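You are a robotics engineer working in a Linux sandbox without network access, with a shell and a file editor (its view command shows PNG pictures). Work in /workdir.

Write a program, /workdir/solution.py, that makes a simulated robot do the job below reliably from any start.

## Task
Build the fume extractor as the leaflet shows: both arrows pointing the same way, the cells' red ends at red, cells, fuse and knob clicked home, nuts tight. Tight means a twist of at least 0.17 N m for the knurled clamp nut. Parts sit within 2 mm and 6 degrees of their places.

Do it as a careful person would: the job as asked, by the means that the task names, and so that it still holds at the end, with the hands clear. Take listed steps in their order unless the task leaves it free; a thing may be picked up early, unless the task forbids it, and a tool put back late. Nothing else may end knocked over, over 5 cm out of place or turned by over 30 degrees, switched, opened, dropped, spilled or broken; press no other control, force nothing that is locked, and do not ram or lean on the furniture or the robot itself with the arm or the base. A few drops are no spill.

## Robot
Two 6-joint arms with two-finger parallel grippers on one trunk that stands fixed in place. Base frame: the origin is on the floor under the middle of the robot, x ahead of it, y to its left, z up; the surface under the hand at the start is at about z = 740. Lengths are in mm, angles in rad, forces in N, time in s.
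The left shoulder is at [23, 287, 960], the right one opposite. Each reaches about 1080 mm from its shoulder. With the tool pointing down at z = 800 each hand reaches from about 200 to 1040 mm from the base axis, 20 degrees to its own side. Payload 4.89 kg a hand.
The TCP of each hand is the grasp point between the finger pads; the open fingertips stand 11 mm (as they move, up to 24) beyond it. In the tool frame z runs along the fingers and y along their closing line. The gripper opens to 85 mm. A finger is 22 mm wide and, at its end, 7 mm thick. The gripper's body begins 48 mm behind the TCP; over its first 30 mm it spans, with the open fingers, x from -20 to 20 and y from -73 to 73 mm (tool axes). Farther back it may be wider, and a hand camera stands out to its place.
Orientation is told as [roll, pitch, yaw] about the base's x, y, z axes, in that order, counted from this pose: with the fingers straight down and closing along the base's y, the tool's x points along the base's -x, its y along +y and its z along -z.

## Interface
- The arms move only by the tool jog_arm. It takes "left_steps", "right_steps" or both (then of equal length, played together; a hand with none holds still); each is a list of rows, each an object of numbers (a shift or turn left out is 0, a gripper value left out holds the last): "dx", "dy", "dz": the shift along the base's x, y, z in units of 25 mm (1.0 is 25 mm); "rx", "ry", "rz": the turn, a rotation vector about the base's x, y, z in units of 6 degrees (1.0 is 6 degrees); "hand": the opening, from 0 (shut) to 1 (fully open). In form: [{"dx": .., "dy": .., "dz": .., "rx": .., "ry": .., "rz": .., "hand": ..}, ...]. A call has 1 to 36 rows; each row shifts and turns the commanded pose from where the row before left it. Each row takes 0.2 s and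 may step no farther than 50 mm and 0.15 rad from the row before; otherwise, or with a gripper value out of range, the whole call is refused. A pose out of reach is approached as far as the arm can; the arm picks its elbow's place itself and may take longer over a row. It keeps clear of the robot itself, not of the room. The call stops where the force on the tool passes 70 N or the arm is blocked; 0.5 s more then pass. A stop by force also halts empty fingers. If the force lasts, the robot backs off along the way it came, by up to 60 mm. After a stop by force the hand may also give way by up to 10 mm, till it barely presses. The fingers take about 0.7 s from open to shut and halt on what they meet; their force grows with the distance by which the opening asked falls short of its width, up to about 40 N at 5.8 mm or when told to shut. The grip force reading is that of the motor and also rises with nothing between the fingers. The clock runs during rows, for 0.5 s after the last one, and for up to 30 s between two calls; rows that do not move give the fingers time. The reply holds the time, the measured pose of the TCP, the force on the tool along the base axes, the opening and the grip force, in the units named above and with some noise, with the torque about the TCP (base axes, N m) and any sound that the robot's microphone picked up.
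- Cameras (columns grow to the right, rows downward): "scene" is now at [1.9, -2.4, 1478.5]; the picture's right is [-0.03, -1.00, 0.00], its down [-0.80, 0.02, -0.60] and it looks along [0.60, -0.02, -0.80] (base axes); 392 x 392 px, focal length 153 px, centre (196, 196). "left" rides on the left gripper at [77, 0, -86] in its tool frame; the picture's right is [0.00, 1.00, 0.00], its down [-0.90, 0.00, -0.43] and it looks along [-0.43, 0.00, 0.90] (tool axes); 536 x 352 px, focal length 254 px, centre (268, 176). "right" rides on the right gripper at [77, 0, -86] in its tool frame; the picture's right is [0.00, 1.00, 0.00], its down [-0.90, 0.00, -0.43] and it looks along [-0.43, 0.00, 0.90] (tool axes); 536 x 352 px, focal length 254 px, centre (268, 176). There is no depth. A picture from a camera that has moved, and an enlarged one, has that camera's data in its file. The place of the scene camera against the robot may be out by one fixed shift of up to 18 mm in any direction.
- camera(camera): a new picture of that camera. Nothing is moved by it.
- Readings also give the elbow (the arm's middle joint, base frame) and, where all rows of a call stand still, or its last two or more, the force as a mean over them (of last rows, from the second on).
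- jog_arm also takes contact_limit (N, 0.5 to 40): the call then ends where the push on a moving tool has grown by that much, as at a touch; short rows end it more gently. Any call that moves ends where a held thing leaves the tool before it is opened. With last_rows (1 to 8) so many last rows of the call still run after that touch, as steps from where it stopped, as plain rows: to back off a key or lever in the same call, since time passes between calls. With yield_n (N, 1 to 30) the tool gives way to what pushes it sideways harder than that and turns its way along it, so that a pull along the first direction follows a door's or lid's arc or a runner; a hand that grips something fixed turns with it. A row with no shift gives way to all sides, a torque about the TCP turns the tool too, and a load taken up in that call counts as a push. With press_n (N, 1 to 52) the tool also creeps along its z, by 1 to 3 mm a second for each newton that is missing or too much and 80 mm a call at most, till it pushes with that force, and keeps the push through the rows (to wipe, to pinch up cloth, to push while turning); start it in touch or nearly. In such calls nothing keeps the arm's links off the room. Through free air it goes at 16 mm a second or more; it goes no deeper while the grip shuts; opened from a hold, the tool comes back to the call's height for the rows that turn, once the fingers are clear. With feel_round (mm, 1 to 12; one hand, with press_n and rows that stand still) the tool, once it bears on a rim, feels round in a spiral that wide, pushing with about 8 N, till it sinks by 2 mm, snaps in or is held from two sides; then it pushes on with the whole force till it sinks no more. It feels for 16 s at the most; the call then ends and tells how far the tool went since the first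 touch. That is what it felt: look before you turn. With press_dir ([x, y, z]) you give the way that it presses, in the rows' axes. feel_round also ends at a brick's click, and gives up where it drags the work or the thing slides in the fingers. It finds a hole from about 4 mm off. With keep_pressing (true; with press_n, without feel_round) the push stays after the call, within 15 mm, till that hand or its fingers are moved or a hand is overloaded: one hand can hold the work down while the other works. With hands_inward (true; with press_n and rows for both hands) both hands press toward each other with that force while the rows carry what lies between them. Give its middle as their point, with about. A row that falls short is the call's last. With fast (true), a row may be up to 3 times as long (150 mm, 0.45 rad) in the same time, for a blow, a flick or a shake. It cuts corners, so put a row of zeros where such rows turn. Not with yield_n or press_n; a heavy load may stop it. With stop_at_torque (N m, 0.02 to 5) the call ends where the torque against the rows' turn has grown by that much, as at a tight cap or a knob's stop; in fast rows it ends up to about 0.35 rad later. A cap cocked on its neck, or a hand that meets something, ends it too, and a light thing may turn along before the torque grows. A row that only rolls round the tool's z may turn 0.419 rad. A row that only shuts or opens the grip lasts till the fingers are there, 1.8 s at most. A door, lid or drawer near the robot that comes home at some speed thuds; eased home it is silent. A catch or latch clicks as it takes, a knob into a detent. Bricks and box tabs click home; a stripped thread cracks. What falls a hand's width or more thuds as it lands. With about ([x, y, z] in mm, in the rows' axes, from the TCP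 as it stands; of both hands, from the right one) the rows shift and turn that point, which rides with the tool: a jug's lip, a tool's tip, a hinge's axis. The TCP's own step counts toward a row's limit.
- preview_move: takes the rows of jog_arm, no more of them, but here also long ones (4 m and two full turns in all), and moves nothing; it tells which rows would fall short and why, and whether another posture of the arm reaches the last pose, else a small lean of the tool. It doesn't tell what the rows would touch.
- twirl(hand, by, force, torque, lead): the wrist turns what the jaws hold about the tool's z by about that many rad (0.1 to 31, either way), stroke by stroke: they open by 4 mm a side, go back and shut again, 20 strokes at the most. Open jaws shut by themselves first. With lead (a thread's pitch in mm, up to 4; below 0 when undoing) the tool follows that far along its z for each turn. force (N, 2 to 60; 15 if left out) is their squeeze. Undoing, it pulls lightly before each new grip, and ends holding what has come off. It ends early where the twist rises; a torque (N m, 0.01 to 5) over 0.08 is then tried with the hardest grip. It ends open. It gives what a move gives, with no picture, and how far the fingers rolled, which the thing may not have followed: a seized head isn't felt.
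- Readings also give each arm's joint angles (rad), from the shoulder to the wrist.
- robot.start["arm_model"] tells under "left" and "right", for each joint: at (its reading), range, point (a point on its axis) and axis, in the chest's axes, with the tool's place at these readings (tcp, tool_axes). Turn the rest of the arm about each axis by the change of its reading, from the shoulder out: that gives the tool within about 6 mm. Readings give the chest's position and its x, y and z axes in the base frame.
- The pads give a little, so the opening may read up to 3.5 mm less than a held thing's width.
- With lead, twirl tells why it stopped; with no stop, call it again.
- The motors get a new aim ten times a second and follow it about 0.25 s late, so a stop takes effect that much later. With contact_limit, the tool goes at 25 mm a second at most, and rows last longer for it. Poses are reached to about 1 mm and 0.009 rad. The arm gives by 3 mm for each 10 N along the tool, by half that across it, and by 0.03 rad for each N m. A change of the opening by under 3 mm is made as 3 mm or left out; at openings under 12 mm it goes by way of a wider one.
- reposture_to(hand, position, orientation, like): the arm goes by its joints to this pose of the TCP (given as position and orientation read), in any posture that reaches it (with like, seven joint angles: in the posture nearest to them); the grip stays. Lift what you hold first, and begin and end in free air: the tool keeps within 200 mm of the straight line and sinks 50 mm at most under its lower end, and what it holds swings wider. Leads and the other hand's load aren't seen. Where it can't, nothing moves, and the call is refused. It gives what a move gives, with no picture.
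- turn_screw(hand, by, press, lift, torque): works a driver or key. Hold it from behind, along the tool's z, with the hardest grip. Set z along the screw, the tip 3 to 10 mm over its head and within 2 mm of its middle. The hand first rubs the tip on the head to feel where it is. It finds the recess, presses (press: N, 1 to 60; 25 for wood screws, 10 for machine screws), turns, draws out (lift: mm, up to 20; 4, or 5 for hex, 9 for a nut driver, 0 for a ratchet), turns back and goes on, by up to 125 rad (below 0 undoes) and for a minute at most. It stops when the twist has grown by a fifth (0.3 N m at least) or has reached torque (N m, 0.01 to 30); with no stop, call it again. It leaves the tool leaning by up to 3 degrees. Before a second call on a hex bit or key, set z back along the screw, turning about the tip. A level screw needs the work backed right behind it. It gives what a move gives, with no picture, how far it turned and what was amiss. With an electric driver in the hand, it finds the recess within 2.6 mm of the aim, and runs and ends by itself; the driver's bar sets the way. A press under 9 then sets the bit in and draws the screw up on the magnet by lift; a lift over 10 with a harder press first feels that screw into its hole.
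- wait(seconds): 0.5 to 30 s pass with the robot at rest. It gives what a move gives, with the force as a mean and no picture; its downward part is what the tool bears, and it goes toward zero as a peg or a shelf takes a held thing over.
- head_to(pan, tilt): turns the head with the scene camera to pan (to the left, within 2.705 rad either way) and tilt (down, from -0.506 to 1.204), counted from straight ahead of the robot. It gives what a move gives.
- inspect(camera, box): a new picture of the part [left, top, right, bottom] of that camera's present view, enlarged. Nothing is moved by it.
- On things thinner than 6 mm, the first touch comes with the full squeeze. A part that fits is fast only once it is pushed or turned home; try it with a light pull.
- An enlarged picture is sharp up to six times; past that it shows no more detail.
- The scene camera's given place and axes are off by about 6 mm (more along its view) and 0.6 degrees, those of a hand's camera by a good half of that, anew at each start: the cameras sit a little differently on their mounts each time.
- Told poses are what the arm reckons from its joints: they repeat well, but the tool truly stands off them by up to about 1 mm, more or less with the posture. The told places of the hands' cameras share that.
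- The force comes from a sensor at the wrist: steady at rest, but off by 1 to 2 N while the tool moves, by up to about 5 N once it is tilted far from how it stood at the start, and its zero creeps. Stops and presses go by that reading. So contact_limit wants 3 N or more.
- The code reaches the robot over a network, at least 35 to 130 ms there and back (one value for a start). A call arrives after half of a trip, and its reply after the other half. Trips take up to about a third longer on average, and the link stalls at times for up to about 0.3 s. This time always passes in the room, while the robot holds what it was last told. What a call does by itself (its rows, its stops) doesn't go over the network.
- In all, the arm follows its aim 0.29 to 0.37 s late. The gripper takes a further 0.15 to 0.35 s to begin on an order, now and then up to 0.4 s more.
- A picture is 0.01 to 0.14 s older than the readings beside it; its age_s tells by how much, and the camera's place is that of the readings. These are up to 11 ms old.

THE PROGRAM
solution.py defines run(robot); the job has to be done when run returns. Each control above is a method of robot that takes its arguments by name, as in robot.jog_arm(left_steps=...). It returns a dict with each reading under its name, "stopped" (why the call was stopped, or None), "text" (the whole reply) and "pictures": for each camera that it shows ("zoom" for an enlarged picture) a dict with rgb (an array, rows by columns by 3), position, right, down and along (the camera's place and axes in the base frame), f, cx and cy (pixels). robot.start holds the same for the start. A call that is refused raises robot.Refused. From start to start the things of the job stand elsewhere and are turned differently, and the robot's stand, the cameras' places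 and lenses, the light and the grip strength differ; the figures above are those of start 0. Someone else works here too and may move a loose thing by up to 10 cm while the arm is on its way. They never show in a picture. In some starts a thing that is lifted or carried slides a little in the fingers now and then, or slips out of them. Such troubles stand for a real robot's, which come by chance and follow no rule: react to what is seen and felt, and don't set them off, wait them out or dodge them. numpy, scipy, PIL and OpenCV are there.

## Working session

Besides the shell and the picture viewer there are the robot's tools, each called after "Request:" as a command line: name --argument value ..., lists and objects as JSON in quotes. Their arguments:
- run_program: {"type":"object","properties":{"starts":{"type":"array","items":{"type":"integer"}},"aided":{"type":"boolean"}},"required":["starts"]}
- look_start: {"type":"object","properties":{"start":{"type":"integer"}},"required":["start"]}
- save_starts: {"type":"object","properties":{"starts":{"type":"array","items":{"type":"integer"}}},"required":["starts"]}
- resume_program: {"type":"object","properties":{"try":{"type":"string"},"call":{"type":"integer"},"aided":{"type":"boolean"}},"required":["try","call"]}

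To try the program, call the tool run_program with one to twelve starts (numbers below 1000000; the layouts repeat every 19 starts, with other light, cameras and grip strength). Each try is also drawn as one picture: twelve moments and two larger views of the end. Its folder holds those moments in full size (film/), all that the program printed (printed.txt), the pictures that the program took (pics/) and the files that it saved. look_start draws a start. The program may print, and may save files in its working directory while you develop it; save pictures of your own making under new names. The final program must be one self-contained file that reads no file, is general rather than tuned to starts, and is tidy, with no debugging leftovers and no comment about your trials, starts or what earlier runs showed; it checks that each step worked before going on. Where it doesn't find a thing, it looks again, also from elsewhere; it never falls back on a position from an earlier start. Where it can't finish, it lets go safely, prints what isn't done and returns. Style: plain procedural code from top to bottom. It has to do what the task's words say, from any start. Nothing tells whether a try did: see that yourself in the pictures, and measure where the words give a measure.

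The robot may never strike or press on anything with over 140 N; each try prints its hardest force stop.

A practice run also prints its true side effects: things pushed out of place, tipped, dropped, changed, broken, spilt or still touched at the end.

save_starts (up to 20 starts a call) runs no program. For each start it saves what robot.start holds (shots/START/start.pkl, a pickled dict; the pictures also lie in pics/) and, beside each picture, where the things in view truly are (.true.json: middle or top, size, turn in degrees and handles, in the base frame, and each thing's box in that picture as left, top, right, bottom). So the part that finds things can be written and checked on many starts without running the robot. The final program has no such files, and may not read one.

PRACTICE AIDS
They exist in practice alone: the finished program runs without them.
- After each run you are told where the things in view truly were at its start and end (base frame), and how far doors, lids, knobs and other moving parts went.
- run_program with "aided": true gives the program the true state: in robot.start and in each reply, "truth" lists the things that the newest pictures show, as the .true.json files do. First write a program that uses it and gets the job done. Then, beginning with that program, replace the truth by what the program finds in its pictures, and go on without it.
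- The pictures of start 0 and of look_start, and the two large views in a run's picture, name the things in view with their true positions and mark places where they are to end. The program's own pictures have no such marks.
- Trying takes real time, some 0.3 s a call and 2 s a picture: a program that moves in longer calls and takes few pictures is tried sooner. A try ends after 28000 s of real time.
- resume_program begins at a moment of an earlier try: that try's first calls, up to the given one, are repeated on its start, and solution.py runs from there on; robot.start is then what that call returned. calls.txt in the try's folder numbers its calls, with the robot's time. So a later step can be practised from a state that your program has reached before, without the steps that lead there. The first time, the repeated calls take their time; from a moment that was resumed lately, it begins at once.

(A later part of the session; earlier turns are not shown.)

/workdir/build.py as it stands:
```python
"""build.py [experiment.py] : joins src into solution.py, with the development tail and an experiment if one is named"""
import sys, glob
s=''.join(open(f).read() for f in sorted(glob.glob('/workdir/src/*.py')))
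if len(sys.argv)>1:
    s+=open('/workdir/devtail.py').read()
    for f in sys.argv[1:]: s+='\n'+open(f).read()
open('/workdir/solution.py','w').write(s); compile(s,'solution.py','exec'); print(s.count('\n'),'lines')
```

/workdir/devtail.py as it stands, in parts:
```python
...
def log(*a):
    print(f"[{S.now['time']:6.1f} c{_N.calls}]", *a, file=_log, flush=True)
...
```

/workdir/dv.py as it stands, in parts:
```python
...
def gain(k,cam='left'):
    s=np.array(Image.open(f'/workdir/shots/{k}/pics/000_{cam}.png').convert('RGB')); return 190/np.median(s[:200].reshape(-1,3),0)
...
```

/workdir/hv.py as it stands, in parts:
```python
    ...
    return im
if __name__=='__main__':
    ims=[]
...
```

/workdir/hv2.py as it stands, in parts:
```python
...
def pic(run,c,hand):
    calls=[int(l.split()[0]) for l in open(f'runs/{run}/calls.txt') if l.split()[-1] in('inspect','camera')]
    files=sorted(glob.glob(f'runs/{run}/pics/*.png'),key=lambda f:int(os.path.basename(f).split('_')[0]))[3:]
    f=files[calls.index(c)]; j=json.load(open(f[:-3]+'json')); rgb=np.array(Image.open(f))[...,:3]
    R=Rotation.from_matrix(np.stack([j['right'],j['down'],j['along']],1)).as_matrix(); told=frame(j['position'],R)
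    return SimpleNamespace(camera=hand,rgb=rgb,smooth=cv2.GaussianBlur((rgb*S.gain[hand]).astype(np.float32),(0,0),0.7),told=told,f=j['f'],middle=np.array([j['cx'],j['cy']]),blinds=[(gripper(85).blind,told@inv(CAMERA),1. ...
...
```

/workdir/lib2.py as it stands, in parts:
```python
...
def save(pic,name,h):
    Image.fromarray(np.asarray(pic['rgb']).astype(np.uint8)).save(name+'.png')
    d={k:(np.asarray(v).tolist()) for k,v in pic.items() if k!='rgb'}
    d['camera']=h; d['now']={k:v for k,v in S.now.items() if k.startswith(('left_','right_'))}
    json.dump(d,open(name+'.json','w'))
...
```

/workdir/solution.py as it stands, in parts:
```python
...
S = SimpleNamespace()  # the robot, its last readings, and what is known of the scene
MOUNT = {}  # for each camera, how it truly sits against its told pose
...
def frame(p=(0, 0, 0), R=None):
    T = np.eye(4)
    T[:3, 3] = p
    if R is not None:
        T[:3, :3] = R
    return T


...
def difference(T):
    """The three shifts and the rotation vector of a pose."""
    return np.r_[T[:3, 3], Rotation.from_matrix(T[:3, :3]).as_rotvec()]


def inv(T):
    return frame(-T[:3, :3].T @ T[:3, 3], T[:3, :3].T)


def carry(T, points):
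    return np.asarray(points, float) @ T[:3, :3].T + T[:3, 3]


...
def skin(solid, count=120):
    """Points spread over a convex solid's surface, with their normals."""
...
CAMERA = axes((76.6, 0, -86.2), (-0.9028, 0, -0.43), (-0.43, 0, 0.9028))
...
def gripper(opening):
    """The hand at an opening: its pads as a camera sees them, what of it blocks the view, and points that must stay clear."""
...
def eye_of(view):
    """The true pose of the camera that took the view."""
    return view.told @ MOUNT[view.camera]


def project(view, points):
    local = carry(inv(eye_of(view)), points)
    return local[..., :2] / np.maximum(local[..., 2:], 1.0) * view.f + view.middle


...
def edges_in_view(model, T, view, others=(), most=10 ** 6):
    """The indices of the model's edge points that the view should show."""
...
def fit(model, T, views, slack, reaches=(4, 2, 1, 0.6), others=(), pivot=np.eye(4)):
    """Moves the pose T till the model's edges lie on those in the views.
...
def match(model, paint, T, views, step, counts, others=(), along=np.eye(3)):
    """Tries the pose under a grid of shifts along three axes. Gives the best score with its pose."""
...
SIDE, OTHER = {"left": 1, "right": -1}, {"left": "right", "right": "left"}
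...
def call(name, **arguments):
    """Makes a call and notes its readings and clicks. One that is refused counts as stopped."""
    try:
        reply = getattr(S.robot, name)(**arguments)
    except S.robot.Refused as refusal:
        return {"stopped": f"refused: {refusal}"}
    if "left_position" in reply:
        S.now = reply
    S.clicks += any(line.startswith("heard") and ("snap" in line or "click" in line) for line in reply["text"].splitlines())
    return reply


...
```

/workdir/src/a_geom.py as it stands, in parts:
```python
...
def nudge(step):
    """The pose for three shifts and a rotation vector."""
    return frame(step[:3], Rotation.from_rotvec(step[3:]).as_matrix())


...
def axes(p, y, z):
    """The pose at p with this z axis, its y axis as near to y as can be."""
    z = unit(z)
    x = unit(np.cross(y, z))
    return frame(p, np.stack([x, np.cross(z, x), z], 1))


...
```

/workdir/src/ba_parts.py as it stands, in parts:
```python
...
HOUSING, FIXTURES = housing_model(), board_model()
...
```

```bash
cd /workdir; awk '/^\[ 283.7 c218\] plan/{p=1} p' runs/029_start84/log.txt | grep -v -E 'jog_arm|housing (left|right)|seek|>> study|<< study True|caught|recognise' | cut -c1-170 | head -170
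```

```text
[ 283.7 c218] plan dust filter 0.5s cost 114.4 left hold 4/6 take 9.4 short 0 wide 72
[ 283.7 c218] >> take dust filter
[ 294.1 c221] settle dust filter w 0.04 sup 0.70 col 0.05 n 344 moved [-0.05  0.25  1.12 -0.22  0.02  0.01] o072_dust_filter.jpg
[ 294.1 c221] << take False
[ 294.1 c221] >> survey dust filter
[ 331.3 c268] << survey None
[ 347.7 c272] settle dust filter w 0.81 sup 0.88 col 0.86 n 688 moved [ 0.91 -1.36 -0.19 -0.2  -0.02  1.19] o100_dust_filter.jpg
[ 347.7 c272] plan dust filter 0.4s cost 120.4 left hold 4/6 take 9.4 short 0 wide 72
[ 347.7 c272] >> take dust filter
[ 357.9 c275] settle dust filter w 0.26 sup 0.64 col 0.40 n 344 moved [-0.21  0.31  1.08 -0.07 -0.04 -0.02] o103_dust_filter.jpg
[ 357.9 c275] << take False
[ 365.8 c279] settle dust filter w 0.81 sup 0.87 col 0.86 n 688 moved [-0.25  0.21 -0.13 -0.03  0.02 -0.16] o104_dust_filter.jpg
[ 365.8 c279] plan dust filter 0.8s cost 126.2 left hold 4/6 take 9.3 short 0 wide 72
[ 365.8 c279] >> take dust filter
[ 375.9 c282] settle dust filter w 0.05 sup 0.71 col 0.05 n 344 moved [-0.15  0.31  1.2  -0.13  0.02 -0.03] o107_dust_filter.jpg
[ 375.9 c282] << take False
[ 383.8 c286] settle dust filter w 0.85 sup 0.90 col 0.90 n 688 moved [ 0.15 -0.15  0.02  0.   -0.07  0.24] o108_dust_filter.jpg
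[ 383.8 c286] plan dust filter 0.4s cost 132.4 left hold 4/6 take 9.4 short 0 wide 72
[ 383.8 c286] >> take dust filter
[ 393.9 c289] settle dust filter w 0.03 sup 0.68 col 0.05 n 344 moved [-0.07  0.23  1.23 -0.23 -0.06 -0.01] o111_dust_filter.jpg
[ 393.9 c289] << take False
[ 401.8 c293] settle dust filter w 0.83 sup 0.90 col 0.85 n 688 moved [ 0.21 -0.5  -0.26 -0.    0.02  0.08] o112_dust_filter.jpg
[ 401.8 c293] plan dust filter 0.4s cost 138.7 left hold 4/6 take 9.8 short 0 wide 72
[ 401.8 c293] >> take dust filter
[ 412.1 c296] settle dust filter w 0.04 sup 0.57 col 0.07 n 344 moved [-0.36  0.12  1.19  0.08 -0.01 -0.05] o115_dust_filter.jpg
[ 412.1 c296] << take False
[ 412.1 c296] >> survey dust filter
[ 446.3 c345] << survey None
[ 468.7 c349] settle dust filter w 0.79 sup 0.84 col 0.91 n 688 moved [ 0.96 -1.58 -0.4  -0.86 -0.2   1.44] o143_dust_filter.jpg
[ 468.7 c349] plan dust filter 0.4s cost 144.8 left hold 4/6 take 9.9 short 0 wide 72
[ 468.7 c349] >> take dust filter
[ 478.8 c352] settle dust filter w 0.03 sup 0.64 col 0.05 n 344 moved [-0.16  0.16  0.98 -0.12 -0.24 -0.  ] o146_dust_filter.jpg
[ 478.8 c352] << take False
[ 486.6 c356] settle dust filter w 0.85 sup 0.90 col 0.88 n 688 moved [ 0.26 -0.29 -0.07  0.75  0.1   0.09] o147_dust_filter.jpg
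[ 486.6 c356] plan dust filter 0.4s cost 150.7 left hold 4/6 take 9.8 short 0 wide 72
[ 486.6 c356] >> take dust filter
[ 496.9 c359] settle dust filter w 0.05 sup 0.61 col 0.07 n 344 moved [-0.19  0.    1.17 -0.11 -0.09 -0.  ] o150_dust_filter.jpg
[ 496.9 c359] << take False
[ 504.8 c363] settle dust filter w 0.82 sup 0.89 col 0.86 n 688 moved [-0.29  0.12 -0.06 -0.19  0.01 -0.19] o151_dust_filter.jpg
[ 504.8 c363] plan dust filter 0.8s cost 156.7 left hold 4/6 take 9.7 short 0 wide 72
[ 504.8 c363] >> take dust filter
[ 515.1 c366] settle dust filter w 0.38 sup 0.63 col 0.60 n 344 moved [-0.36  0.29  1.14 -0.   -0.02 -0.03] o154_dust_filter.jpg
[ 526.0 c372] << take True
[ 526.0 c372] >> put_in dust filter
[ 532.3 c378] settle dust filter w 0.40 sup 0.63 col 0.64 n 510 moved [-0.07  1.04 -0.08  0.01 -0.   -0.09] o155_dust_filter.jpg
[ 532.3 c378] settle dust filter w 0.79 sup 0.84 col 0.91 n 546 moved [-0.01 -0.45 -0.78 -0.5  -0.29 -0.44] o156_dust_filter.jpg
[ 532.3 c378] hold True change in tool [ 4.05 -0.07  2.01  0.06 -0.5   0.52]
[ 532.3 c378] >> line_up 
[ 535.4 c383] settle dust filter w 0.81 sup 0.85 col 0.93 n 545 moved [-0.06  0.19  0.    0.23  0.07 -0.07] o157_dust_filter.jpg
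[ 535.4 c383] settle dust filter w 0.81 sup 0.85 col 0.93 n 545 moved [-0.05  0.21  0.01  0.24  0.12 -0.26] o158_dust_filter.jpg
[ 535.4 c383] hold True change in tool [ 0.   -0.   -0.07  0.1   0.23  0.01]
[ 538.5 c388] settle dust filter w 0.80 sup 0.84 col 0.93 n 544 moved [-0.03 -0.06 -0.02 -0.07  0.04 -0.03] o159_dust_filter.jpg
[ 538.5 c388] settle dust filter w 0.80 sup 0.84 col 0.93 n 544 moved [-0.03 -0.06 -0.02 -0.06  0.07 -0.12] o160_dust_filter.jpg
[ 538.5 c388] hold True change in tool [ 0.01  0.    0.04  0.05 -0.07 -0.01]
[ 541.6 c393] settle dust filter w 0.81 sup 0.84 col 0.93 n 546 moved [-0.05 -0.12  0.03 -0.1   0.09  0.03] o161_dust_filter.jpg
[ 541.6 c393] settle dust filter w 0.80 sup 0.84 col 0.93 n 546 moved [-0.05 -0.14  0.02 -0.09  0.12  0.02] o162_dust_filter.jpg
[ 541.6 c393] hold True change in tool [-0.05 -0.    0.03  0.05 -0.1  -0.08]
[ 544.8 c398] settle dust filter w 0.82 sup 0.85 col 0.94 n 546 moved [-0.    0.04  0.02  0.    0.   -0.  ] o163_dust_filter.jpg
[ 544.8 c398] settle dust filter w 0.82 sup 0.85 col 0.94 n 546 moved [ 0.    0.05  0.03 -0.01 -0.   -0.01] o164_dust_filter.jpg
[ 544.8 c398] hold True change in tool [ 0.01  0.   -0.04  0.    0.    0.  ]
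[ 544.8 c398] << line_up True
[ 544.8 c398] >> sink 
[ 548.0 c399] << sink 57.02563754217442
[ 550.7 c401] >> line_up 
[ 553.1 c406] settle dust filter w 0.79 sup 0.83 col 0.93 n 546 moved [-0.   -0.04  0.01 -0.1   0.02  0.02] o165_dust_filter.jpg
[ 553.1 c406] settle dust filter w 0.81 sup 0.83 col 0.96 n 546 moved [-0.   -0.04  0.01 -0.12  0.02  0.04] o166_dust_filter.jpg
[ 553.1 c406] hold True change in tool [ 0.02  0.01 -0.   -0.   -0.1  -0.03]
[ 556.1 c411] settle dust filter w 0.80 sup 0.84 col 0.93 n 546 moved [ 0.07  0.04 -0.01  0.01 -0.09 -0.03] o167_dust_filter.jpg
[ 556.1 c411] settle dust filter w 0.80 sup 0.84 col 0.93 n 546 moved [ 0.08  0.06 -0.    0.03 -0.1  -0.14] o168_dust_filter.jpg
[ 556.1 c411] hold True change in tool [ 0.03  0.02 -0.02 -0.05  0.01  0.08]
[ 559.2 c416] settle dust filter w 0.83 sup 0.86 col 0.94 n 546 moved [-0.06  0.02 -0.05  0.02  0.02 -0.07] o169_dust_filter.jpg
[ 559.2 c416] settle dust filter w 0.83 sup 0.86 col 0.94 n 546 moved [-0.05  0.01 -0.07  0.09  0.02 -0.26] o170_dust_filter.jpg
[ 559.2 c416] hold True change in tool [ 0.04 -0.03  0.03  0.06  0.02  0.05]
[ 562.2 c421] settle dust filter w 0.82 sup 0.84 col 0.96 n 546 moved [ 0.07 -0.03  0.04  0.05 -0.04 -0.02] o171_dust_filter.jpg
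[ 562.2 c421] settle dust filter w 0.82 sup 0.84 col 0.96 n 546 moved [ 0.08 -0.03  0.04  0.09 -0.03 -0.12] o172_dust_filter.jpg
[ 562.2 c421] hold True change in tool [-0.08  0.04 -0.   -0.02  0.05  0.04]
[ 562.2 c421] << line_up True
[ 562.2 c421] >> sink 
[ 565.4 c422] << sink 56.95496181891917
[ 568.2 c424] >> line_up 
[ 570.7 c429] settle dust filter w 0.79 sup 0.84 col 0.91 n 546 moved [ 0.01 -0.02 -0.03 -0.    0.02  0.02] o173_dust_filter.jpg
[ 570.7 c429] settle dust filter w 0.81 sup 0.84 col 0.94 n 546 moved [ 0.01 -0.03 -0.03 -0.01  0.03  0.05] o174_dust_filter.jpg
[ 570.7 c429] hold True change in tool [ 0.    0.02  0.04  0.   -0.   -0.02]
[ 573.7 c434] settle dust filter w 0.80 sup 0.83 col 0.94 n 544 moved [-0.05  0.01  0.07 -0.09  0.08  0.06] o175_dust_filter.jpg
[ 573.7 c434] settle dust filter w 0.80 sup 0.83 col 0.94 n 544 moved [-0.06  0.03  0.07 -0.13  0.08  0.17] o176_dust_filter.jpg
[ 573.7 c434] hold True change in tool [ 0.02 -0.01 -0.08  0.03 -0.09 -0.1 ]
[ 576.6 c439] settle dust filter w 0.78 sup 0.82 col 0.92 n 545 moved [ 0.03  0.05 -0.02  0.08 -0.03  0.04] o177_dust_filter.jpg
[ 576.6 c439] settle dust filter w 0.78 sup 0.82 col 0.92 n 545 moved [ 0.03  0.06 -0.02  0.08 -0.05  0.12] o178_dust_filter.jpg
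[ 576.6 c439] hold True change in tool [ 0.    0.    0.   -0.05  0.08 -0.01]
[ 579.6 c444] settle dust filter w 0.82 sup 0.85 col 0.93 n 545 moved [-0.02  0.02 -0.06  0.02 -0.03 -0.09] o179_dust_filter.jpg
[ 579.6 c444] settle dust filter w 0.82 sup 0.85 col 0.93 n 545 moved [-0.01  0.02 -0.07  0.09 -0.03 -0.3 ] o180_dust_filter.jpg
[ 579.6 c444] hold True change in tool [ 0.04 -0.02  0.04  0.03  0.02  0.09]
[ 579.6 c444] << line_up True
[ 579.6 c444] >> sink 
[ 583.3 c445] << sink 56.652129585326634
[ 586.1 c447] << put_in False
[ 586.1 c447] >> put_down dust filter
[ 598.9 c455] << put_down None
[ 605.5 c460] settle dust filter w 0.06 sup 0.19 col 0.30 n 548 moved [ 0.97 -0.92 -2.63 -1.91 -1.08  0.64] o181_dust_filter.jpg
[ 605.5 c460] plan dust filter 0.3s None
[ 605.5 c460] >> rearrange dust filter
[ 605.5 c460] plan dust filter 0.2s None
[ 605.5 c460] plan dust filter 0.1s None
[ 605.5 c460] plan dust filter 1.3s None
[ 605.5 c460] plan dust filter 3.3s cost 19.5 left hold 6/6 take 8.8 short 0 wide 72
[ 605.5 c460] >> take dust filter
[ 625.7 c463] settle dust filter w 0.91 sup 0.96 col 0.87 n 237 moved [ 0.24 -0.49  0.01 -0.01 -0.08 -0.19] o185_dust_filter.jpg
[ 632.2 c467] << take True
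[ 632.2 c467] >> put_down dust filter
[ 645.5 c475] << put_down None
[ 645.5 c475] << rearrange True
[ 652.2 c480] settle dust filter w 0.70 sup 0.86 col 0.71 n 776 moved [-0.09  0.04 -0.83  0.33 -0.42 -0.52] o186_dust_filter.jpg
[ 652.2 c480] plan dust filter 0.6s cost 109.7 left hold 5/6 take 16.9 short 2 wide 72
[ 652.2 c480] >> take dust filter
[ 659.9 c483] settle dust filter w 0.84 sup 0.86 col 0.95 n 177 moved [ 0.4  -0.29 -0.73 -0.74  0.19  0.02] o189_dust_filter.jpg
[ 670.6 c489] << take True
[ 670.6 c489] >> put_in dust filter
[ 677.0 c495] settle dust filter w 0.31 sup 0.71 col 0.41 n 316 moved [-0.32  0.31  0.49 -0.45  0.32  0.04] o190_dust_filter.jpg
[ 677.0 c495] settle dust filter w 0.60 sup 0.87 col 0.47 n 328 moved [-0.66 -0.67 -0.55  0.11  0.77  0.09] o191_dust_filter.jpg
[ 677.0 c495] hold True change in tool [-2.17  0.26  3.27 -0.54 -0.11 -0.56]
[ 677.0 c495] >> line_up 
[ 680.4 c500] settle dust filter w 0.65 sup 0.83 col 0.68 n 324 moved [ 0.17  0.01  0.18  0.   -0.13  0.04] o192_dust_filter.jpg
[ 680.4 c500] settle dust filter w 0.68 sup 0.84 col 0.71 n 324 moved [ 0.3  -0.73 -0.58 -0.    0.01  0.03] o193_dust_filter.jpg
[ 680.4 c500] hold True change in tool [ 0.18 -0.29 -0.29  0.01  0.   -0.03]
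[ 683.4 c505] settle dust filter w 0.72 sup 0.85 col 0.75 n 326 moved [-0.   -0.   -0.11 -0.03  0.03 -0.01] o194_dust_filter.jpg
[ 683.4 c505] settle dust filter w 0.71 sup 0.85 col 0.74 n 326 moved [ 0.01 -0.77 -1.04 -0.03  0.08 -0.03] o195_dust_filter.jpg
[ 683.4 c505] hold True change in tool [-0.09 -0.02  0.08 -0.03  0.03 -0.01]
[ 683.4 c505] << line_up True
[ 683.4 c505] >> sink 
[ 686.4 c506] << sink 59.171606070002326
[ 689.1 c508] >> line_up 
[ 691.3 c513] settle dust filter w 0.77 sup 0.83 col 0.90 n 325 moved [-0.27 -0.06 -0.17 -0.04  0.19 -0.05] o196_dust_filter.jpg
[ 691.3 c513] settle dust filter w 0.78 sup 0.84 col 0.89 n 325 moved [-0.08 -0.13 -0.4   1.1  -0.16 -0.  ] o197_dust_filter.jpg
[ 691.3 c513] hold True change in tool [-0.09  0.14  0.17 -0.18  0.04 -0.08]
[ 694.3 c518] settle dust filter w 0.74 sup 0.82 col 0.86 n 326 moved [-0.06 -0.02 -0.15 -0.01  0.02 -0.  ] o198_dust_filter.jpg
[ 694.3 c518] settle dust filter w 0.75 sup 0.83 col 0.86 n 327 moved [-0.08 -0.03 -0.2  -0.01 -0.1   0.03] o199_dust_filter.jpg
[ 694.3 c518] hold True change in tool [-0.09  0.05  0.13 -0.01  0.01 -0.01]
[ 697.3 c523] settle dust filter w 0.72 sup 0.79 col 0.88 n 328 moved [ 0.36  0.07  0.82 -0.08 -0.35  0.05] o200_dust_filter.jpg
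[ 697.3 c523] settle dust filter w 0.78 sup 0.84 col 0.89 n 326 moved [ 0.69 -0.47 -1.39 -0.07 -0.35  0.04] o201_dust_filter.jpg
[ 697.3 c523] hold True change in tool [ 0.62 -0.43 -1.03  0.3   0.07  0.19]
[ 700.2 c528] settle dust filter w 0.66 sup 0.82 col 0.73 n 326 moved [ 0.08  0.01 -0.11  0.05 -0.02  0.05] o202_dust_filter.jpg
[ 700.2 c528] settle dust filter w 0.64 sup 0.81 col 0.70 n 326 moved [ 0.13 -0.75 -1.03  0.05  0.07  0.05] o203_dust_filter.jpg
[ 700.2 c528] hold True change in tool [-0.05 -0.06  0.08  0.04 -0.05 -0.03]
[ 700.2 c528] << line_up True
[ 700.2 c528] >> sink 
[ 703.6 c529] << sink 56.644060474965045
[ 706.2 c531] >> line_up 
[ 708.5 c536] settle dust filter w 0.76 sup 0.83 col 0.87 n 321 moved [-0.2  -0.06 -0.5  -0.02  0.14 -0.03] o204_dust_filter.jpg
[ 708.5 c536] settle dust filter w 0.77 sup 0.84 col 0.87 n 321 moved [-0.27 -0.87 -1.6  -0.03  0.06 -0.02] o205_dust_filter.jpg
[ 708.5 c536] hold True change in tool [-0.29  0.1   0.42 -0.13  0.02 -0.07]
[ 711.6 c541] settle dust filter w 0.68 sup 0.83 col 0.74 n 327 moved [ 0.13  0.01  0.28 -0.06 -0.1   0.03] o206_dust_filter.jpg
[ 711.6 c541] settle dust filter w 0.68 sup 0.82 col 0.74 n 327 moved [ 0.21 -0.74 -0.54 -0.05 -0.1   0.03] o207_dust_filter.jpg
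[ 711.6 c541] hold True change in tool [ 0.13 -0.07 -0.23  0.1   0.06  0.04]
[ 714.8 c546] settle dust filter w 0.70 sup 0.84 col 0.74 n 323 moved [-0.26 -0.03 -0.45  0.07  0.17 -0.08] o208_dust_filter.jpg
[ 714.8 c546] settle dust filter w 0.72 sup 0.86 col 0.73 n 323 moved [-0.37 -0.83 -1.5   0.05 -0.04 -0.02] o209_dust_filter.jpg
[ 714.8 c546] hold True change in tool [-0.28  0.4   0.49  0.01 -0.05  0.04]
[ 717.8 c551] settle dust filter w 0.58 sup 0.80 col 0.64 n 326 moved [ 0.26  0.02  0.42 -0.02 -0.24  0.04] o210_dust_filter.jpg
[ 717.8 c551] settle dust filter w 0.60 sup 0.80 col 0.66 n 327 moved [ 0.49 -0.7  -0.25 -0.01 -0.1   0.03] o211_dust_filter.jpg
[ 717.8 c551] hold True change in tool [ 0.36 -0.41 -0.56  0.1   0.01  0.05]
[ 717.8 c551] << line_up True
[ 717.8 c551] >> sink 
[ 721.0 c552] << sink 60.12664393739874
[ 738.2 c553] >> press 
[ 740.3 c554] << press False
[ 740.3 c554] >> sink 
[ 741.5 c555] << sink 59.49274404960329
[ 744.2 c557] << put_in False
[ 744.2 c557] >> put_down dust filter
[ 756.5 c565] << put_down None
[ 756.5 c565] >> survey dust filter
```

```bash
cd /workdir; cat > takestat.py <<'E'
import re,glob
for f in sorted(glob.glob('runs/0[12]*/log.txt')):
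    L=open(f).read().split('\n')
    for i,l in enumerate(L):
        if '<< take False' in l and 'settle' in L[i-1]:
            nxt=[x for x in L[i:i+40] if 'settle' in x][:1]
            print(f[5:16],L[i-1][14:95],'| next',nxt and re.sub(r'.*settle [a-z ]+ w','w',nxt[0])[:60])
E
python3 takestat.py
```

```text
014_start14  settle nut w 0.10 sup 0.15 col 0.66 n 168 moved [-0.13  2.27 -2.72 -0.04  0.     | next w 0.90 sup 0.90 col 1.00 n 332 moved [ 0.41  0.03  0.84  0.3
014_start14  settle nut w 0.09 sup 0.14 col 0.64 n 168 moved [ 0.03 -2.26 -2.72  0.03  0.     | next []
014_start14  settle nut w 0.05 sup 0.08 col 0.67 n 195 moved [ -1.84  -0.23 -11.55   0.    -0 | next w 0.90 sup 0.90 col 1.00 n 318 moved [ 0.    0.04 -0.12  0.0
014_start14  settle nut w 0.06 sup 0.10 col 0.66 n 195 moved [  2.07   0.3  -11.64  -0.     0 | next []
014_start5/ settle fuse w 0.00 sup 0.62 col 0.00 n 102 moved [ 0.02 -0.32  0.23  0.04 -0.01   | next w 0.82 sup 0.90 col 0.90 n 446 moved [ 0.04  0.01  0.09  0.1
014_start5/ settle fuse w 0.00 sup 0.70 col 0.00 n 103 moved [ 0.02 -0.13 -0.04 -0.04 -0.02 - | next []
014_start5/ settle fuse w 0.00 sup 0.01 col 0.00 n 154 moved [-0.03 -0.02  0.18 -0.02 -0.   - | next w 0.00 sup 0.00 col 0.00 n 446 moved [-0.41 -0.73  0.02 -1.2
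014_start5/ settle knob w 0.00 sup 0.98 col 0.00 n 0 moved [-0.3   0.28  0.27  0.    0.    0. | next w 0.77 sup 0.78 col 0.99 n 392 moved [-0.31  0.02  0.03  1.4
014_start5/ settle knob w 0.00 sup 0.98 col 0.00 n 0 moved [ 0.09 -0.37  0.26 -0.   -0.    0. | next w 0.82 sup 0.83 col 0.98 n 394 moved [-0.02  0.28 -0.03  0.5
014_start5/ settle knob w 0.00 sup 0.98 col 0.00 n 0 moved [-0.38  0.24  0.27  0.    0.   -0. | next []
015_start0/ settle nut w 0.00 sup 0.04 col 0.00 n 159 moved [-0.24 -0.05  0.    0.   -0.   -0 | next w 0.90 sup 0.90 col 1.00 n 353 moved [-0.62  0.49  1.04 -0.3
017_start38 settle nut w 0.00 sup 0.00 col 0.00 n 159 moved [ 0.03 -0.01  0.    0.    0.   -0 | next w 0.87 sup 0.87 col 1.00 n 351 moved [-0.01  0.07  0.22 -0.1
018_start45  settle fuse w 0.08 sup 0.96 col 0.08 n 194 moved [ 0.02  0.11 -0.18 -0.14 -0.05  | next w 0.94 sup 0.94 col 1.00 n 414 moved [-0.4  -0.02 -0.1  -0.0
018_start45  settle fuse w 0.08 sup 0.94 col 0.08 n 171 moved [ 0.16 -0.11  0.03 -0.04 -0.01  | next w 0.93 sup 0.93 col 1.00 n 414 moved [ 0.3  -0.15  0.06  0.0
018_start45  settle fuse w 0.08 sup 0.94 col 0.08 n 194 moved [ 0.11 -0.11  0.05 -0.09 -0.03  | next w 0.91 sup 0.94 col 0.97 n 414 moved [ 0.25 -0.11 -0.12  0.0
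018_start45  settle knob w 0.23 sup 0.31 col 0.74 n 154 moved [-0.28 -0.06  0.01 -0.   -0.    | next []
022_start50 settle nut w 0.00 sup 0.02 col 0.00 n 159 moved [-0.57 -0.19  0.01  0.   -0.01  0 | next w 0.00 sup 0.00 col 0.00 n 318 moved [-0.36 -0.24 -0.27  0.0
022_start53 settle fan w 0.07 sup 0.95 col 0.07 n 150 moved [-0.02 -0.15 -0.12  0.01  0.03  0 | next w 0.81 sup 0.90 col 0.90 n 788 moved [-0.14 -0.13  0.09  0.0
022_start53 settle fan w 0.23 sup 0.92 col 0.25 n 243 moved [ 0.03  0.2  -0.24 -0.01  0.06 -0 | next []
022_start53 settle fan w 0.03 sup 0.96 col 0.04 n 150 moved [ 0.19 -0.12  0.03 -0.    0.03  0 | next w 0.80 sup 0.89 col 0.90 n 792 moved [ 0.03 -0.24  0.1  -0.0
022_start55 settle fuse w 0.07 sup 0.96 col 0.07 n 171 moved [-0.05  0.23  0.14  0.11  0.02   | next w 0.93 sup 0.93 col 1.00 n 413 moved [-0.16 -0.17 -0.04 -0.0
024_start64 settle nut w 0.01 sup 0.06 col 0.10 n 159 moved [-0.23  0.22 -0.02  0.   -0.   -0 | next w 0.00 sup 0.02 col 0.04 n 332 moved [ 0.75  0.23  0.63  0.8
029_start77 settle nut w 0.00 sup 0.00 col 0.00 n 159 moved [0. 0. 0. 0. 0. 0.] o209_nut.jpg | next w 0.00 sup 0.00 col 0.00 n 332 moved [ 0.  0. -0. -0.  0.  0
029_start84 settle dust filter w 0.05 sup 0.68 col 0.07 n 344 moved [-0.31  0.34  1.31 -0.08  | next w 0.85 sup 0.92 col 0.85 n 688 moved [ 0.18 -0.03  0.08 -0.0
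029_start84 settle dust filter w 0.04 sup 0.70 col 0.05 n 344 moved [-0.05  0.25  1.12 -0.22  | next []
029_start84 settle dust filter w 0.26 sup 0.64 col 0.40 n 344 moved [-0.21  0.31  1.08 -0.07  | next w 0.81 sup 0.87 col 0.86 n 688 moved [-0.25  0.21 -0.13 -0.0
029_start84 settle dust filter w 0.05 sup 0.71 col 0.05 n 344 moved [-0.15  0.31  1.2  -0.13  | next w 0.85 sup 0.90 col 0.90 n 688 moved [ 0.15 -0.15  0.02  0. 
029_start84 settle dust filter w 0.03 sup 0.68 col 0.05 n 344 moved [-0.07  0.23  1.23 -0.23  | next w 0.83 sup 0.90 col 0.85 n 688 moved [ 0.21 -0.5  -0.26 -0. 
029_start84 settle dust filter w 0.04 sup 0.57 col 0.07 n 344 moved [-0.36  0.12  1.19  0.08  | next []
029_start84 settle dust filter w 0.03 sup 0.64 col 0.05 n 344 moved [-0.16  0.16  0.98 -0.12  | next w 0.85 sup 0.90 col 0.88 n 688 moved [ 0.26 -0.29 -0.07  0.7
029_start84 settle dust filter w 0.05 sup 0.61 col 0.07 n 344 moved [-0.19  0.    1.17 -0.11  | next w 0.82 sup 0.89 col 0.86 n 688 moved [-0.29  0.12 -0.06 -0.1
029_start84 settle dust filter w 0.25 sup 0.50 col 0.50 n 344 moved [-0.25  0.49 -0.12  0.06  | next w 0.73 sup 0.89 col 0.65 n 688 moved [-0.02 -0.19  0.1   0.1
029_start84 settle dust filter w 0.05 sup 0.67 col 0.07 n 344 moved [ 0.06  0.36  1.42 -0.06  | next w 0.75 sup 0.87 col 0.76 n 688 moved [ 0.07  0.58  0.1  -0.1
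```

```bash
cd /workdir/runs/029_start82; grep -n -m3 'hold True' log.txt | head -1; f=$(awk '/======= dust/{p=1} p&&/>> line_up/{q=1} q&&/settle/{print $NF; exit}' log.txt); echo $f; python3 - $f <<'E'
import sys
from PIL import Image
im=Image.open(sys.argv[1]); print(im.size)
a=im.crop((330,0,480,528)).resize((450,1584),Image.BICUBIC).rotate(90,expand=True)
b=im.crop((804,0,1608,528))
W=Image.new('RGB',(1608,450+700)); W.paste(a,(0,0)); W.paste(b,(0,450))
c=im.crop((804+290,300,804+500,528)).resize((644,700),Image.BICUBIC); W.paste(c,(850,450))
W.save('/tmp/m.jpg',quality=92)
E
```

```text
75:[ 102.5 c70] hold True change in tool [ 0.43  0.03 -0.3   0.11 -0.15 -0.13]
o038_dust_filter.jpg
(1608, 528)
```

View /tmp/m.jpg

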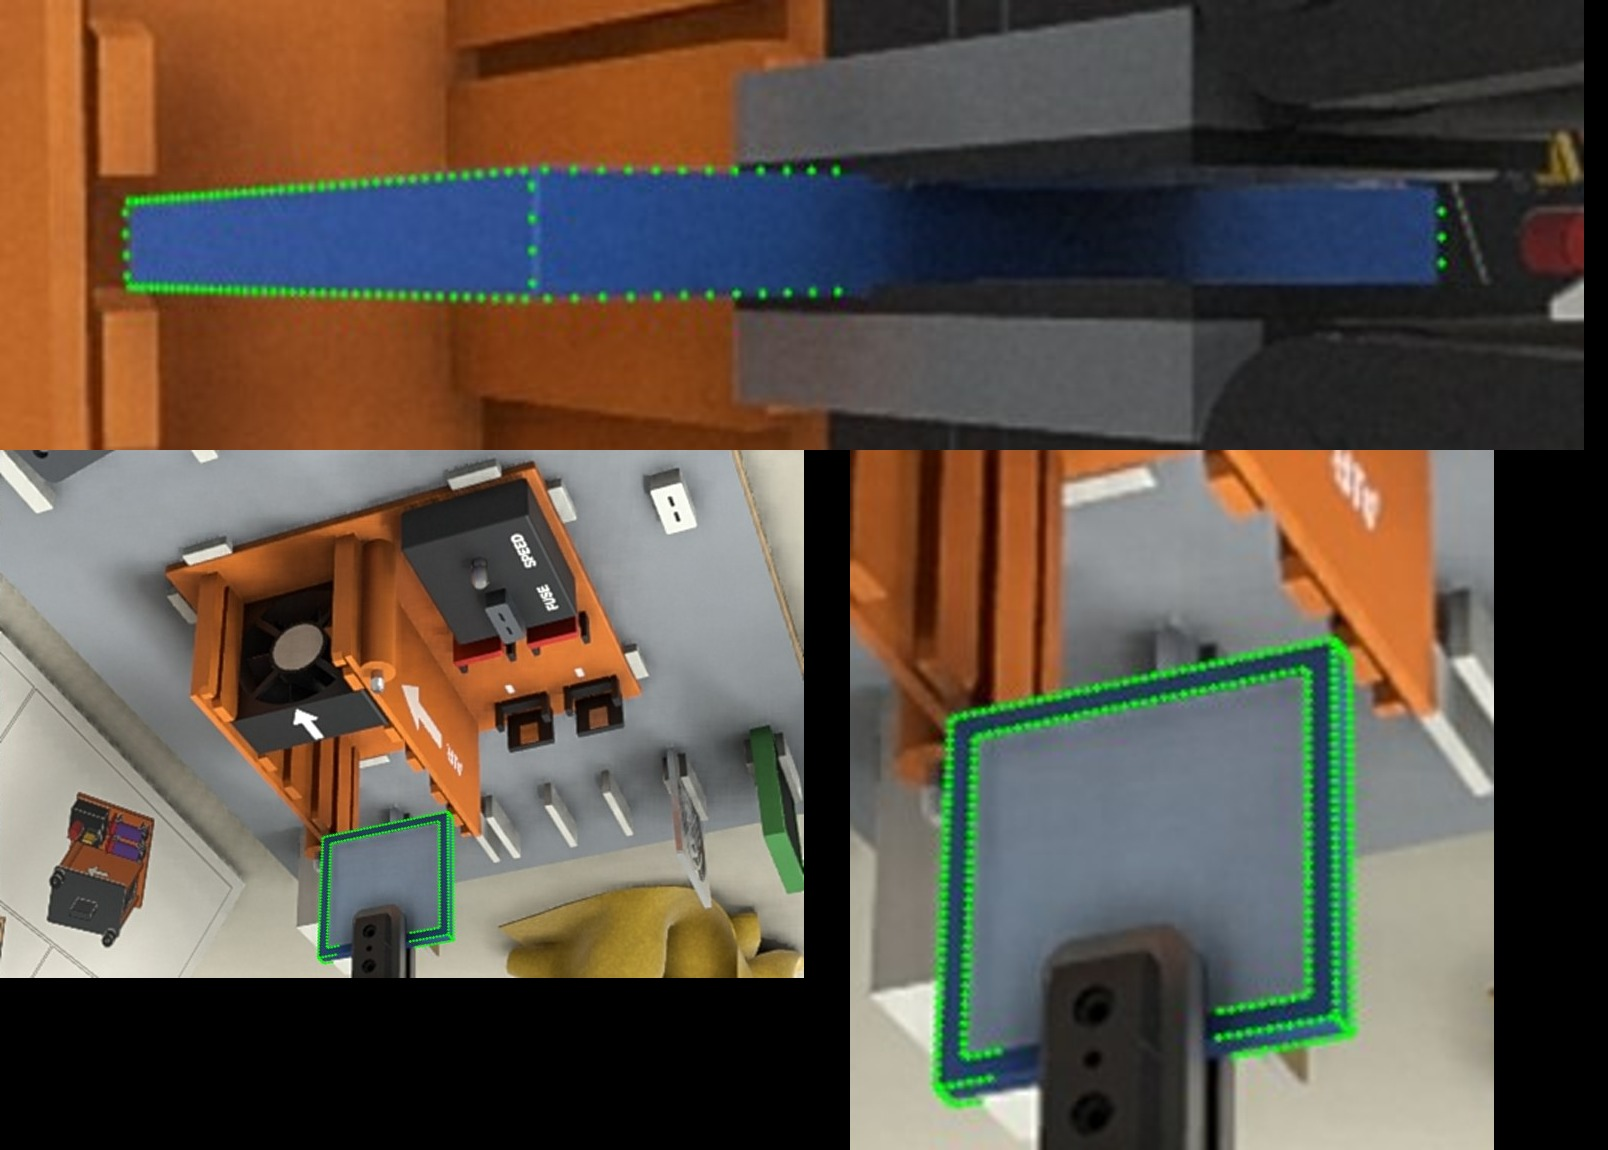

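```bash
cd /workdir; python3 build.py >/dev/null; cp solution.py /tmp/sol_clean.py; cat > calrep.py <<'E'
import sys,glob,json,numpy as np,cv2
sys.path.insert(0,'/tmp')
from PIL import Image
import sol_clean as s
from sol_clean import *
np.set_printoptions(suppress=True,precision=2,linewidth=200)
def d6(T): return difference(T)*[1,1,1,57.3,57.3,57.3]
def load(f):
    j=json.load(open(f[:-3]+'json')); j['rgb']=np.array(Image.open(f).convert('RGB')); return j
def mk(hand,j):
    R=Rotation.from_matrix(np.stack([j['right'],j['down'],j['along']],1)).as_matrix(); told=frame(j['position'],R); T=told@inv(CAMERA)
    smooth=cv2.GaussianBlur((j['rgb']*S.gain[hand]).astype(np.float32),(0,0),0.7)
    return SimpleNamespace(camera=hand,rgb=j['rgb'],smooth=smooth,told=told,f=j['f'],middle=np.array([j['cx'],j['cy']]),blinds=[(gripper(85).blind,T,1.0)],grain=3.0,maps={},tool=T)
def overlay(view,m,T,s=3):
    im=cv2.resize(view.rgb,None,fx=s,fy=s,interpolation=cv2.INTER_CUBIC)
    for u in project(view,carry(T,m.points[edges_in_view(m,T,view)])): cv2.circle(im,(int((u[0]*s-.5)*16),int((u[1]*s-.5)*16)),20,(0,255,0),-1,cv2.LINE_AA,4)
    return im
def padfit(view):
    pads=gripper(85).pads; view.blinds=[]
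    paint=[("black",*skin(solid)) for solid in pads.corners[:2]]
    rough=match(pads,paint,view.tool,[view],1.2,(6,6,6))[1]
    f=fit(pads,rough,[view],(4,4,4,.4,.4,.4),(2,1.2,.7,.5))
    return SimpleNamespace(seen=inv(eye_of(view))@f.T,told=view.told,support=f.support,T=f.T)
if __name__=='__main__':
    run=sys.argv[1]; P=sorted(glob.glob(f'runs/{run}/pics/*.png'))
    S.gain={h:190/np.median(np.reshape(load(f'runs/{run}/pics/000_{h}.png')['rgb'][:200],(-1,3)),0) for h in SIDE}
    Zs=[p for p in P if 'zoom' in p]; ims=[]
    for h,f in (('left',Zs[0]),('left',Zs[7]),('right',Zs[1])):
        MOUNT[h]=np.eye(4); v=mk(h,load(f)); r=padfit(v); print(f,h,r.support,d6(inv(v.tool)@r.T)); ims.append(overlay(v,gripper(85).pads,r.T)[330:900])
    Image.fromarray(np.vstack(ims)).save('/tmp/m.jpg',quality=92)
E
python3 calrep.py 029_start84
```

```text
runs/029_start84/pics/001_zoom.png left 0.7323778660599887 [3.8  0.65 2.77 0.04 0.11 0.04]
runs/029_start84/pics/019_zoom.png left 0.8048355188187191 [3.78 0.65 2.75 0.15 0.15 0.11]
runs/029_start84/pics/002_zoom.png right 0.8981869057996664 [ 0.04 -0.72  1.17 -0.04 -0.05 -0.2 ]
```

View /tmp/m.jpg

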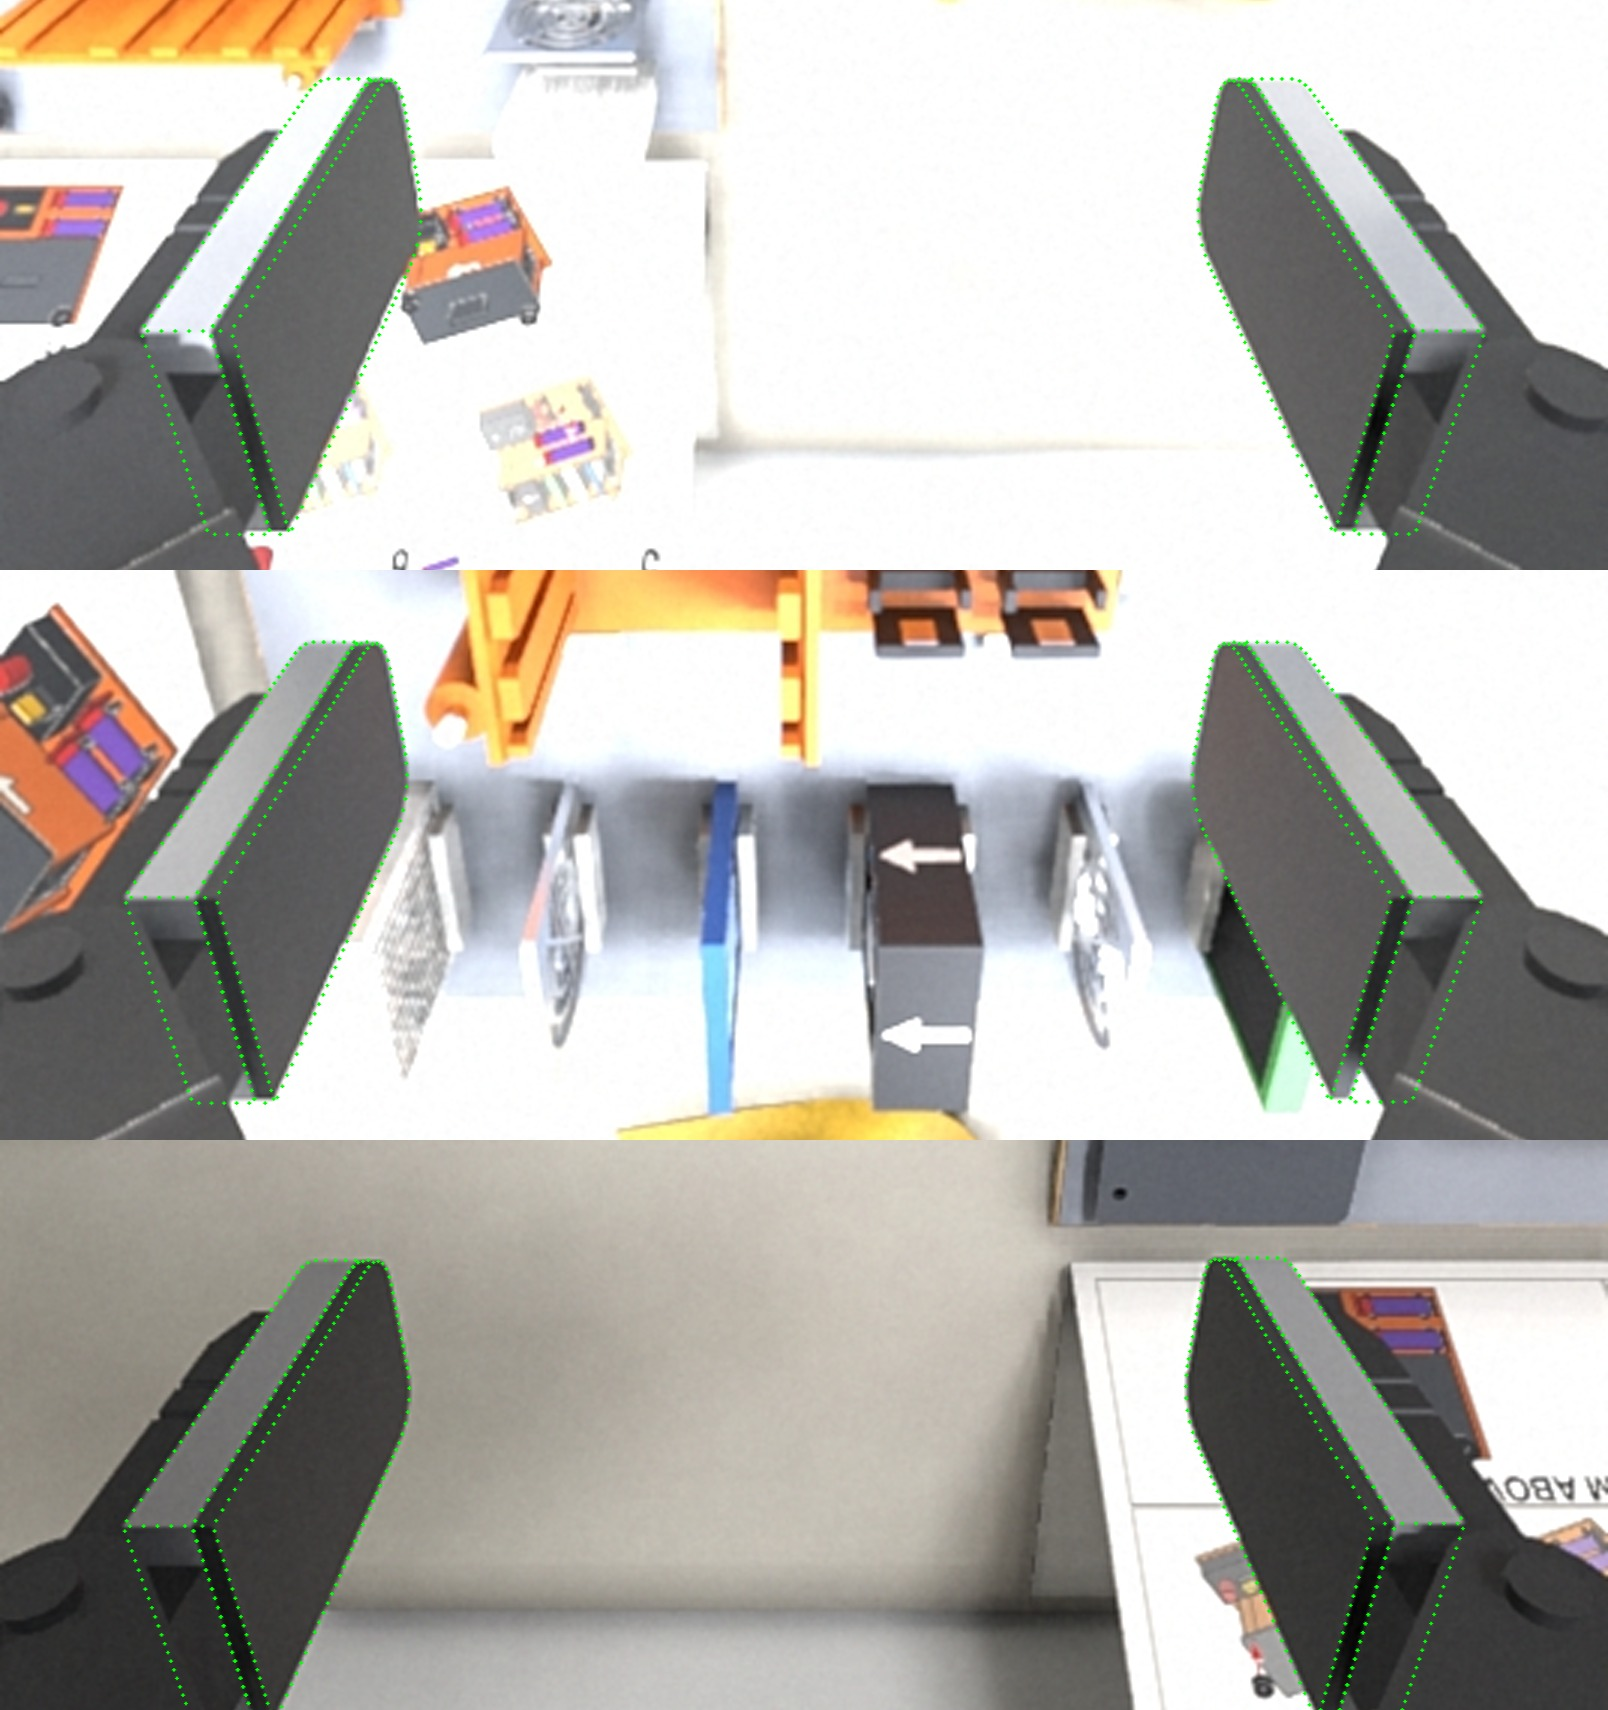

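```bash
cd /workdir; cat > calall2.py <<'E'
from calrep import *
import pickle,os
out={}
for run in sorted(glob.glob('runs/0[12]*/state1.pkl')):
    d=pickle.load(open(run,'rb')); run=run.split('/')[1]
    if not d['S'].get('sites'): continue
    Zs=[p for p in sorted(glob.glob(f'runs/{run}/pics/*.png')) if 'zoom' in p][:14]
    S.gain=d['S']['gain']
    for h,pi,si in (('left',(0,7),range(2,7)),('right',(1,13),range(8,13))):
        MOUNT[h]=np.eye(4); pads=[padfit(mk(h,load(Zs[k]))) for k in pi]
        if min(p.support for p in pads)<0.3: print('skip',run,h); continue
        MOUNT[h]=d['MOUNT'][h]; ss=[]
        for k in si:
            v=mk(h,load(Zs[k])); f=fit(HOUSING,d['S']['sites'][h],[v],(3,3,3,1,1,1),(2.5,1.5,1,.6),[(FIXTURES,d['S']['board'])])
            ss.append(SimpleNamespace(seen=inv(eye_of(v))@f.T,told=v.told,support=f.support))
        out[run,h]=(pads,ss,d['S']['sites'][h],d['MOUNT'][h])
pickle.dump(out,open('calall.pkl','wb')); print(len(out))
E
time python3 calall2.py; cat > calall3.py <<'E'
from calrep import *
import pickle
D=pickle.load(open('calall.pkl','rb'))
def solve(pads,ss,H,sp=(0.1,0.1,0.6,.01,.01,.01),sh=(.5,.5,.6,.003,.003,.002),sm=(5,5,5,.008,.008,.008)):
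    ray=axes(5*Z,Y,5*Z-CAMERA[:3,3])
    def errors(x):
        mount,housing=nudge(x[:6]),H@nudge(x[6:])
        rows=[x[:6]/sm]+[difference(inv(ray)@CAMERA@mount@p.seen@ray)/sp for p in pads]+[difference(inv(housing)@s.told@mount@s.seen)/sh for s in ss]
        return np.concatenate(rows)
    x=least_squares(errors,np.zeros(12),loss='soft_l1',x_scale=np.tile(np.repeat([1,.005],3),2)).x
    e=errors(x); return nudge(x[:6]),H@nudge(x[6:]),e[6:12]*sp,(e[6+6*len(pads):].reshape(-1,6)*sh)
if __name__=='__main__':
  for sr in (0.6,0.4,0.25,0.1):
    R={h:[] for h in SIDE}
    for (run,h),(pads,ss,H,M) in D.items():
        m,Hn,ep,es=solve(pads,ss,H,sp=(.1,.1,sr,.01,.01,.01)); R[h].append([Hn[2,3],ep[2],np.abs(es[:,:2]).max(),np.degrees(np.abs(es[:,3:5]).max())])
        if run=='029_start84' and h=='left': print('   84L',np.round(R[h][-1],2),d6(m))
    for h in SIDE: a=np.array(R[h]); print(sr,h,'mean',a.mean(0),'sd',a.std(0),'z range',a[:,0].min().round(2),a[:,0].max().round(2))
E
python3 calall3.py
```

```text
64
   84L [749.27   1.57   0.8    0.16] [-0.93  4.06  0.86 -0.48  0.15 -0.  ]
0.6 left mean [751.19   0.08   0.25   0.12] sd [0.62 0.34 0.15 0.03] z range 749.27 752.61
0.6 right mean [750.78  -0.03   0.19   0.11] sd [0.41 0.08 0.05 0.02] z range 749.72 751.91
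   84L [749.72   0.97   0.98   0.23] [-0.92  3.78  0.31 -0.55  0.14 -0.  ]
0.4 left mean [751.22   0.04   0.26   0.13] sd [0.54 0.2  0.19 0.04] z range 749.72 752.58
0.4 right mean [750.79  -0.04   0.19   0.11] sd [0.41 0.06 0.05 0.02] z range 749.72 751.93
   84L [750.24   0.27   1.2    0.31] [-0.91  3.45 -0.33 -0.62  0.14  0.  ]
0.25 left mean [751.25   0.01   0.28   0.13] sd [0.48 0.06 0.23 0.05] z range 750.22 752.57
0.25 right mean [750.8   -0.05   0.2    0.11] sd [0.41 0.04 0.05 0.02] z range 749.72 751.95
   84L [750.42   0.04   1.28   0.33] [-0.9   3.35 -0.54 -0.65  0.13  0.  ]
0.1 left mean [751.26  -0.01   0.29   0.13] sd [0.45 0.01 0.25 0.05] z range 750.35 752.56
0.1 right mean [750.8   -0.06   0.2    0.11] sd [0.41 0.04 0.05 0.02] z range 749.72 751.96
real	0m47.821s
user	0m46.305s
sys	0m0.819s
```

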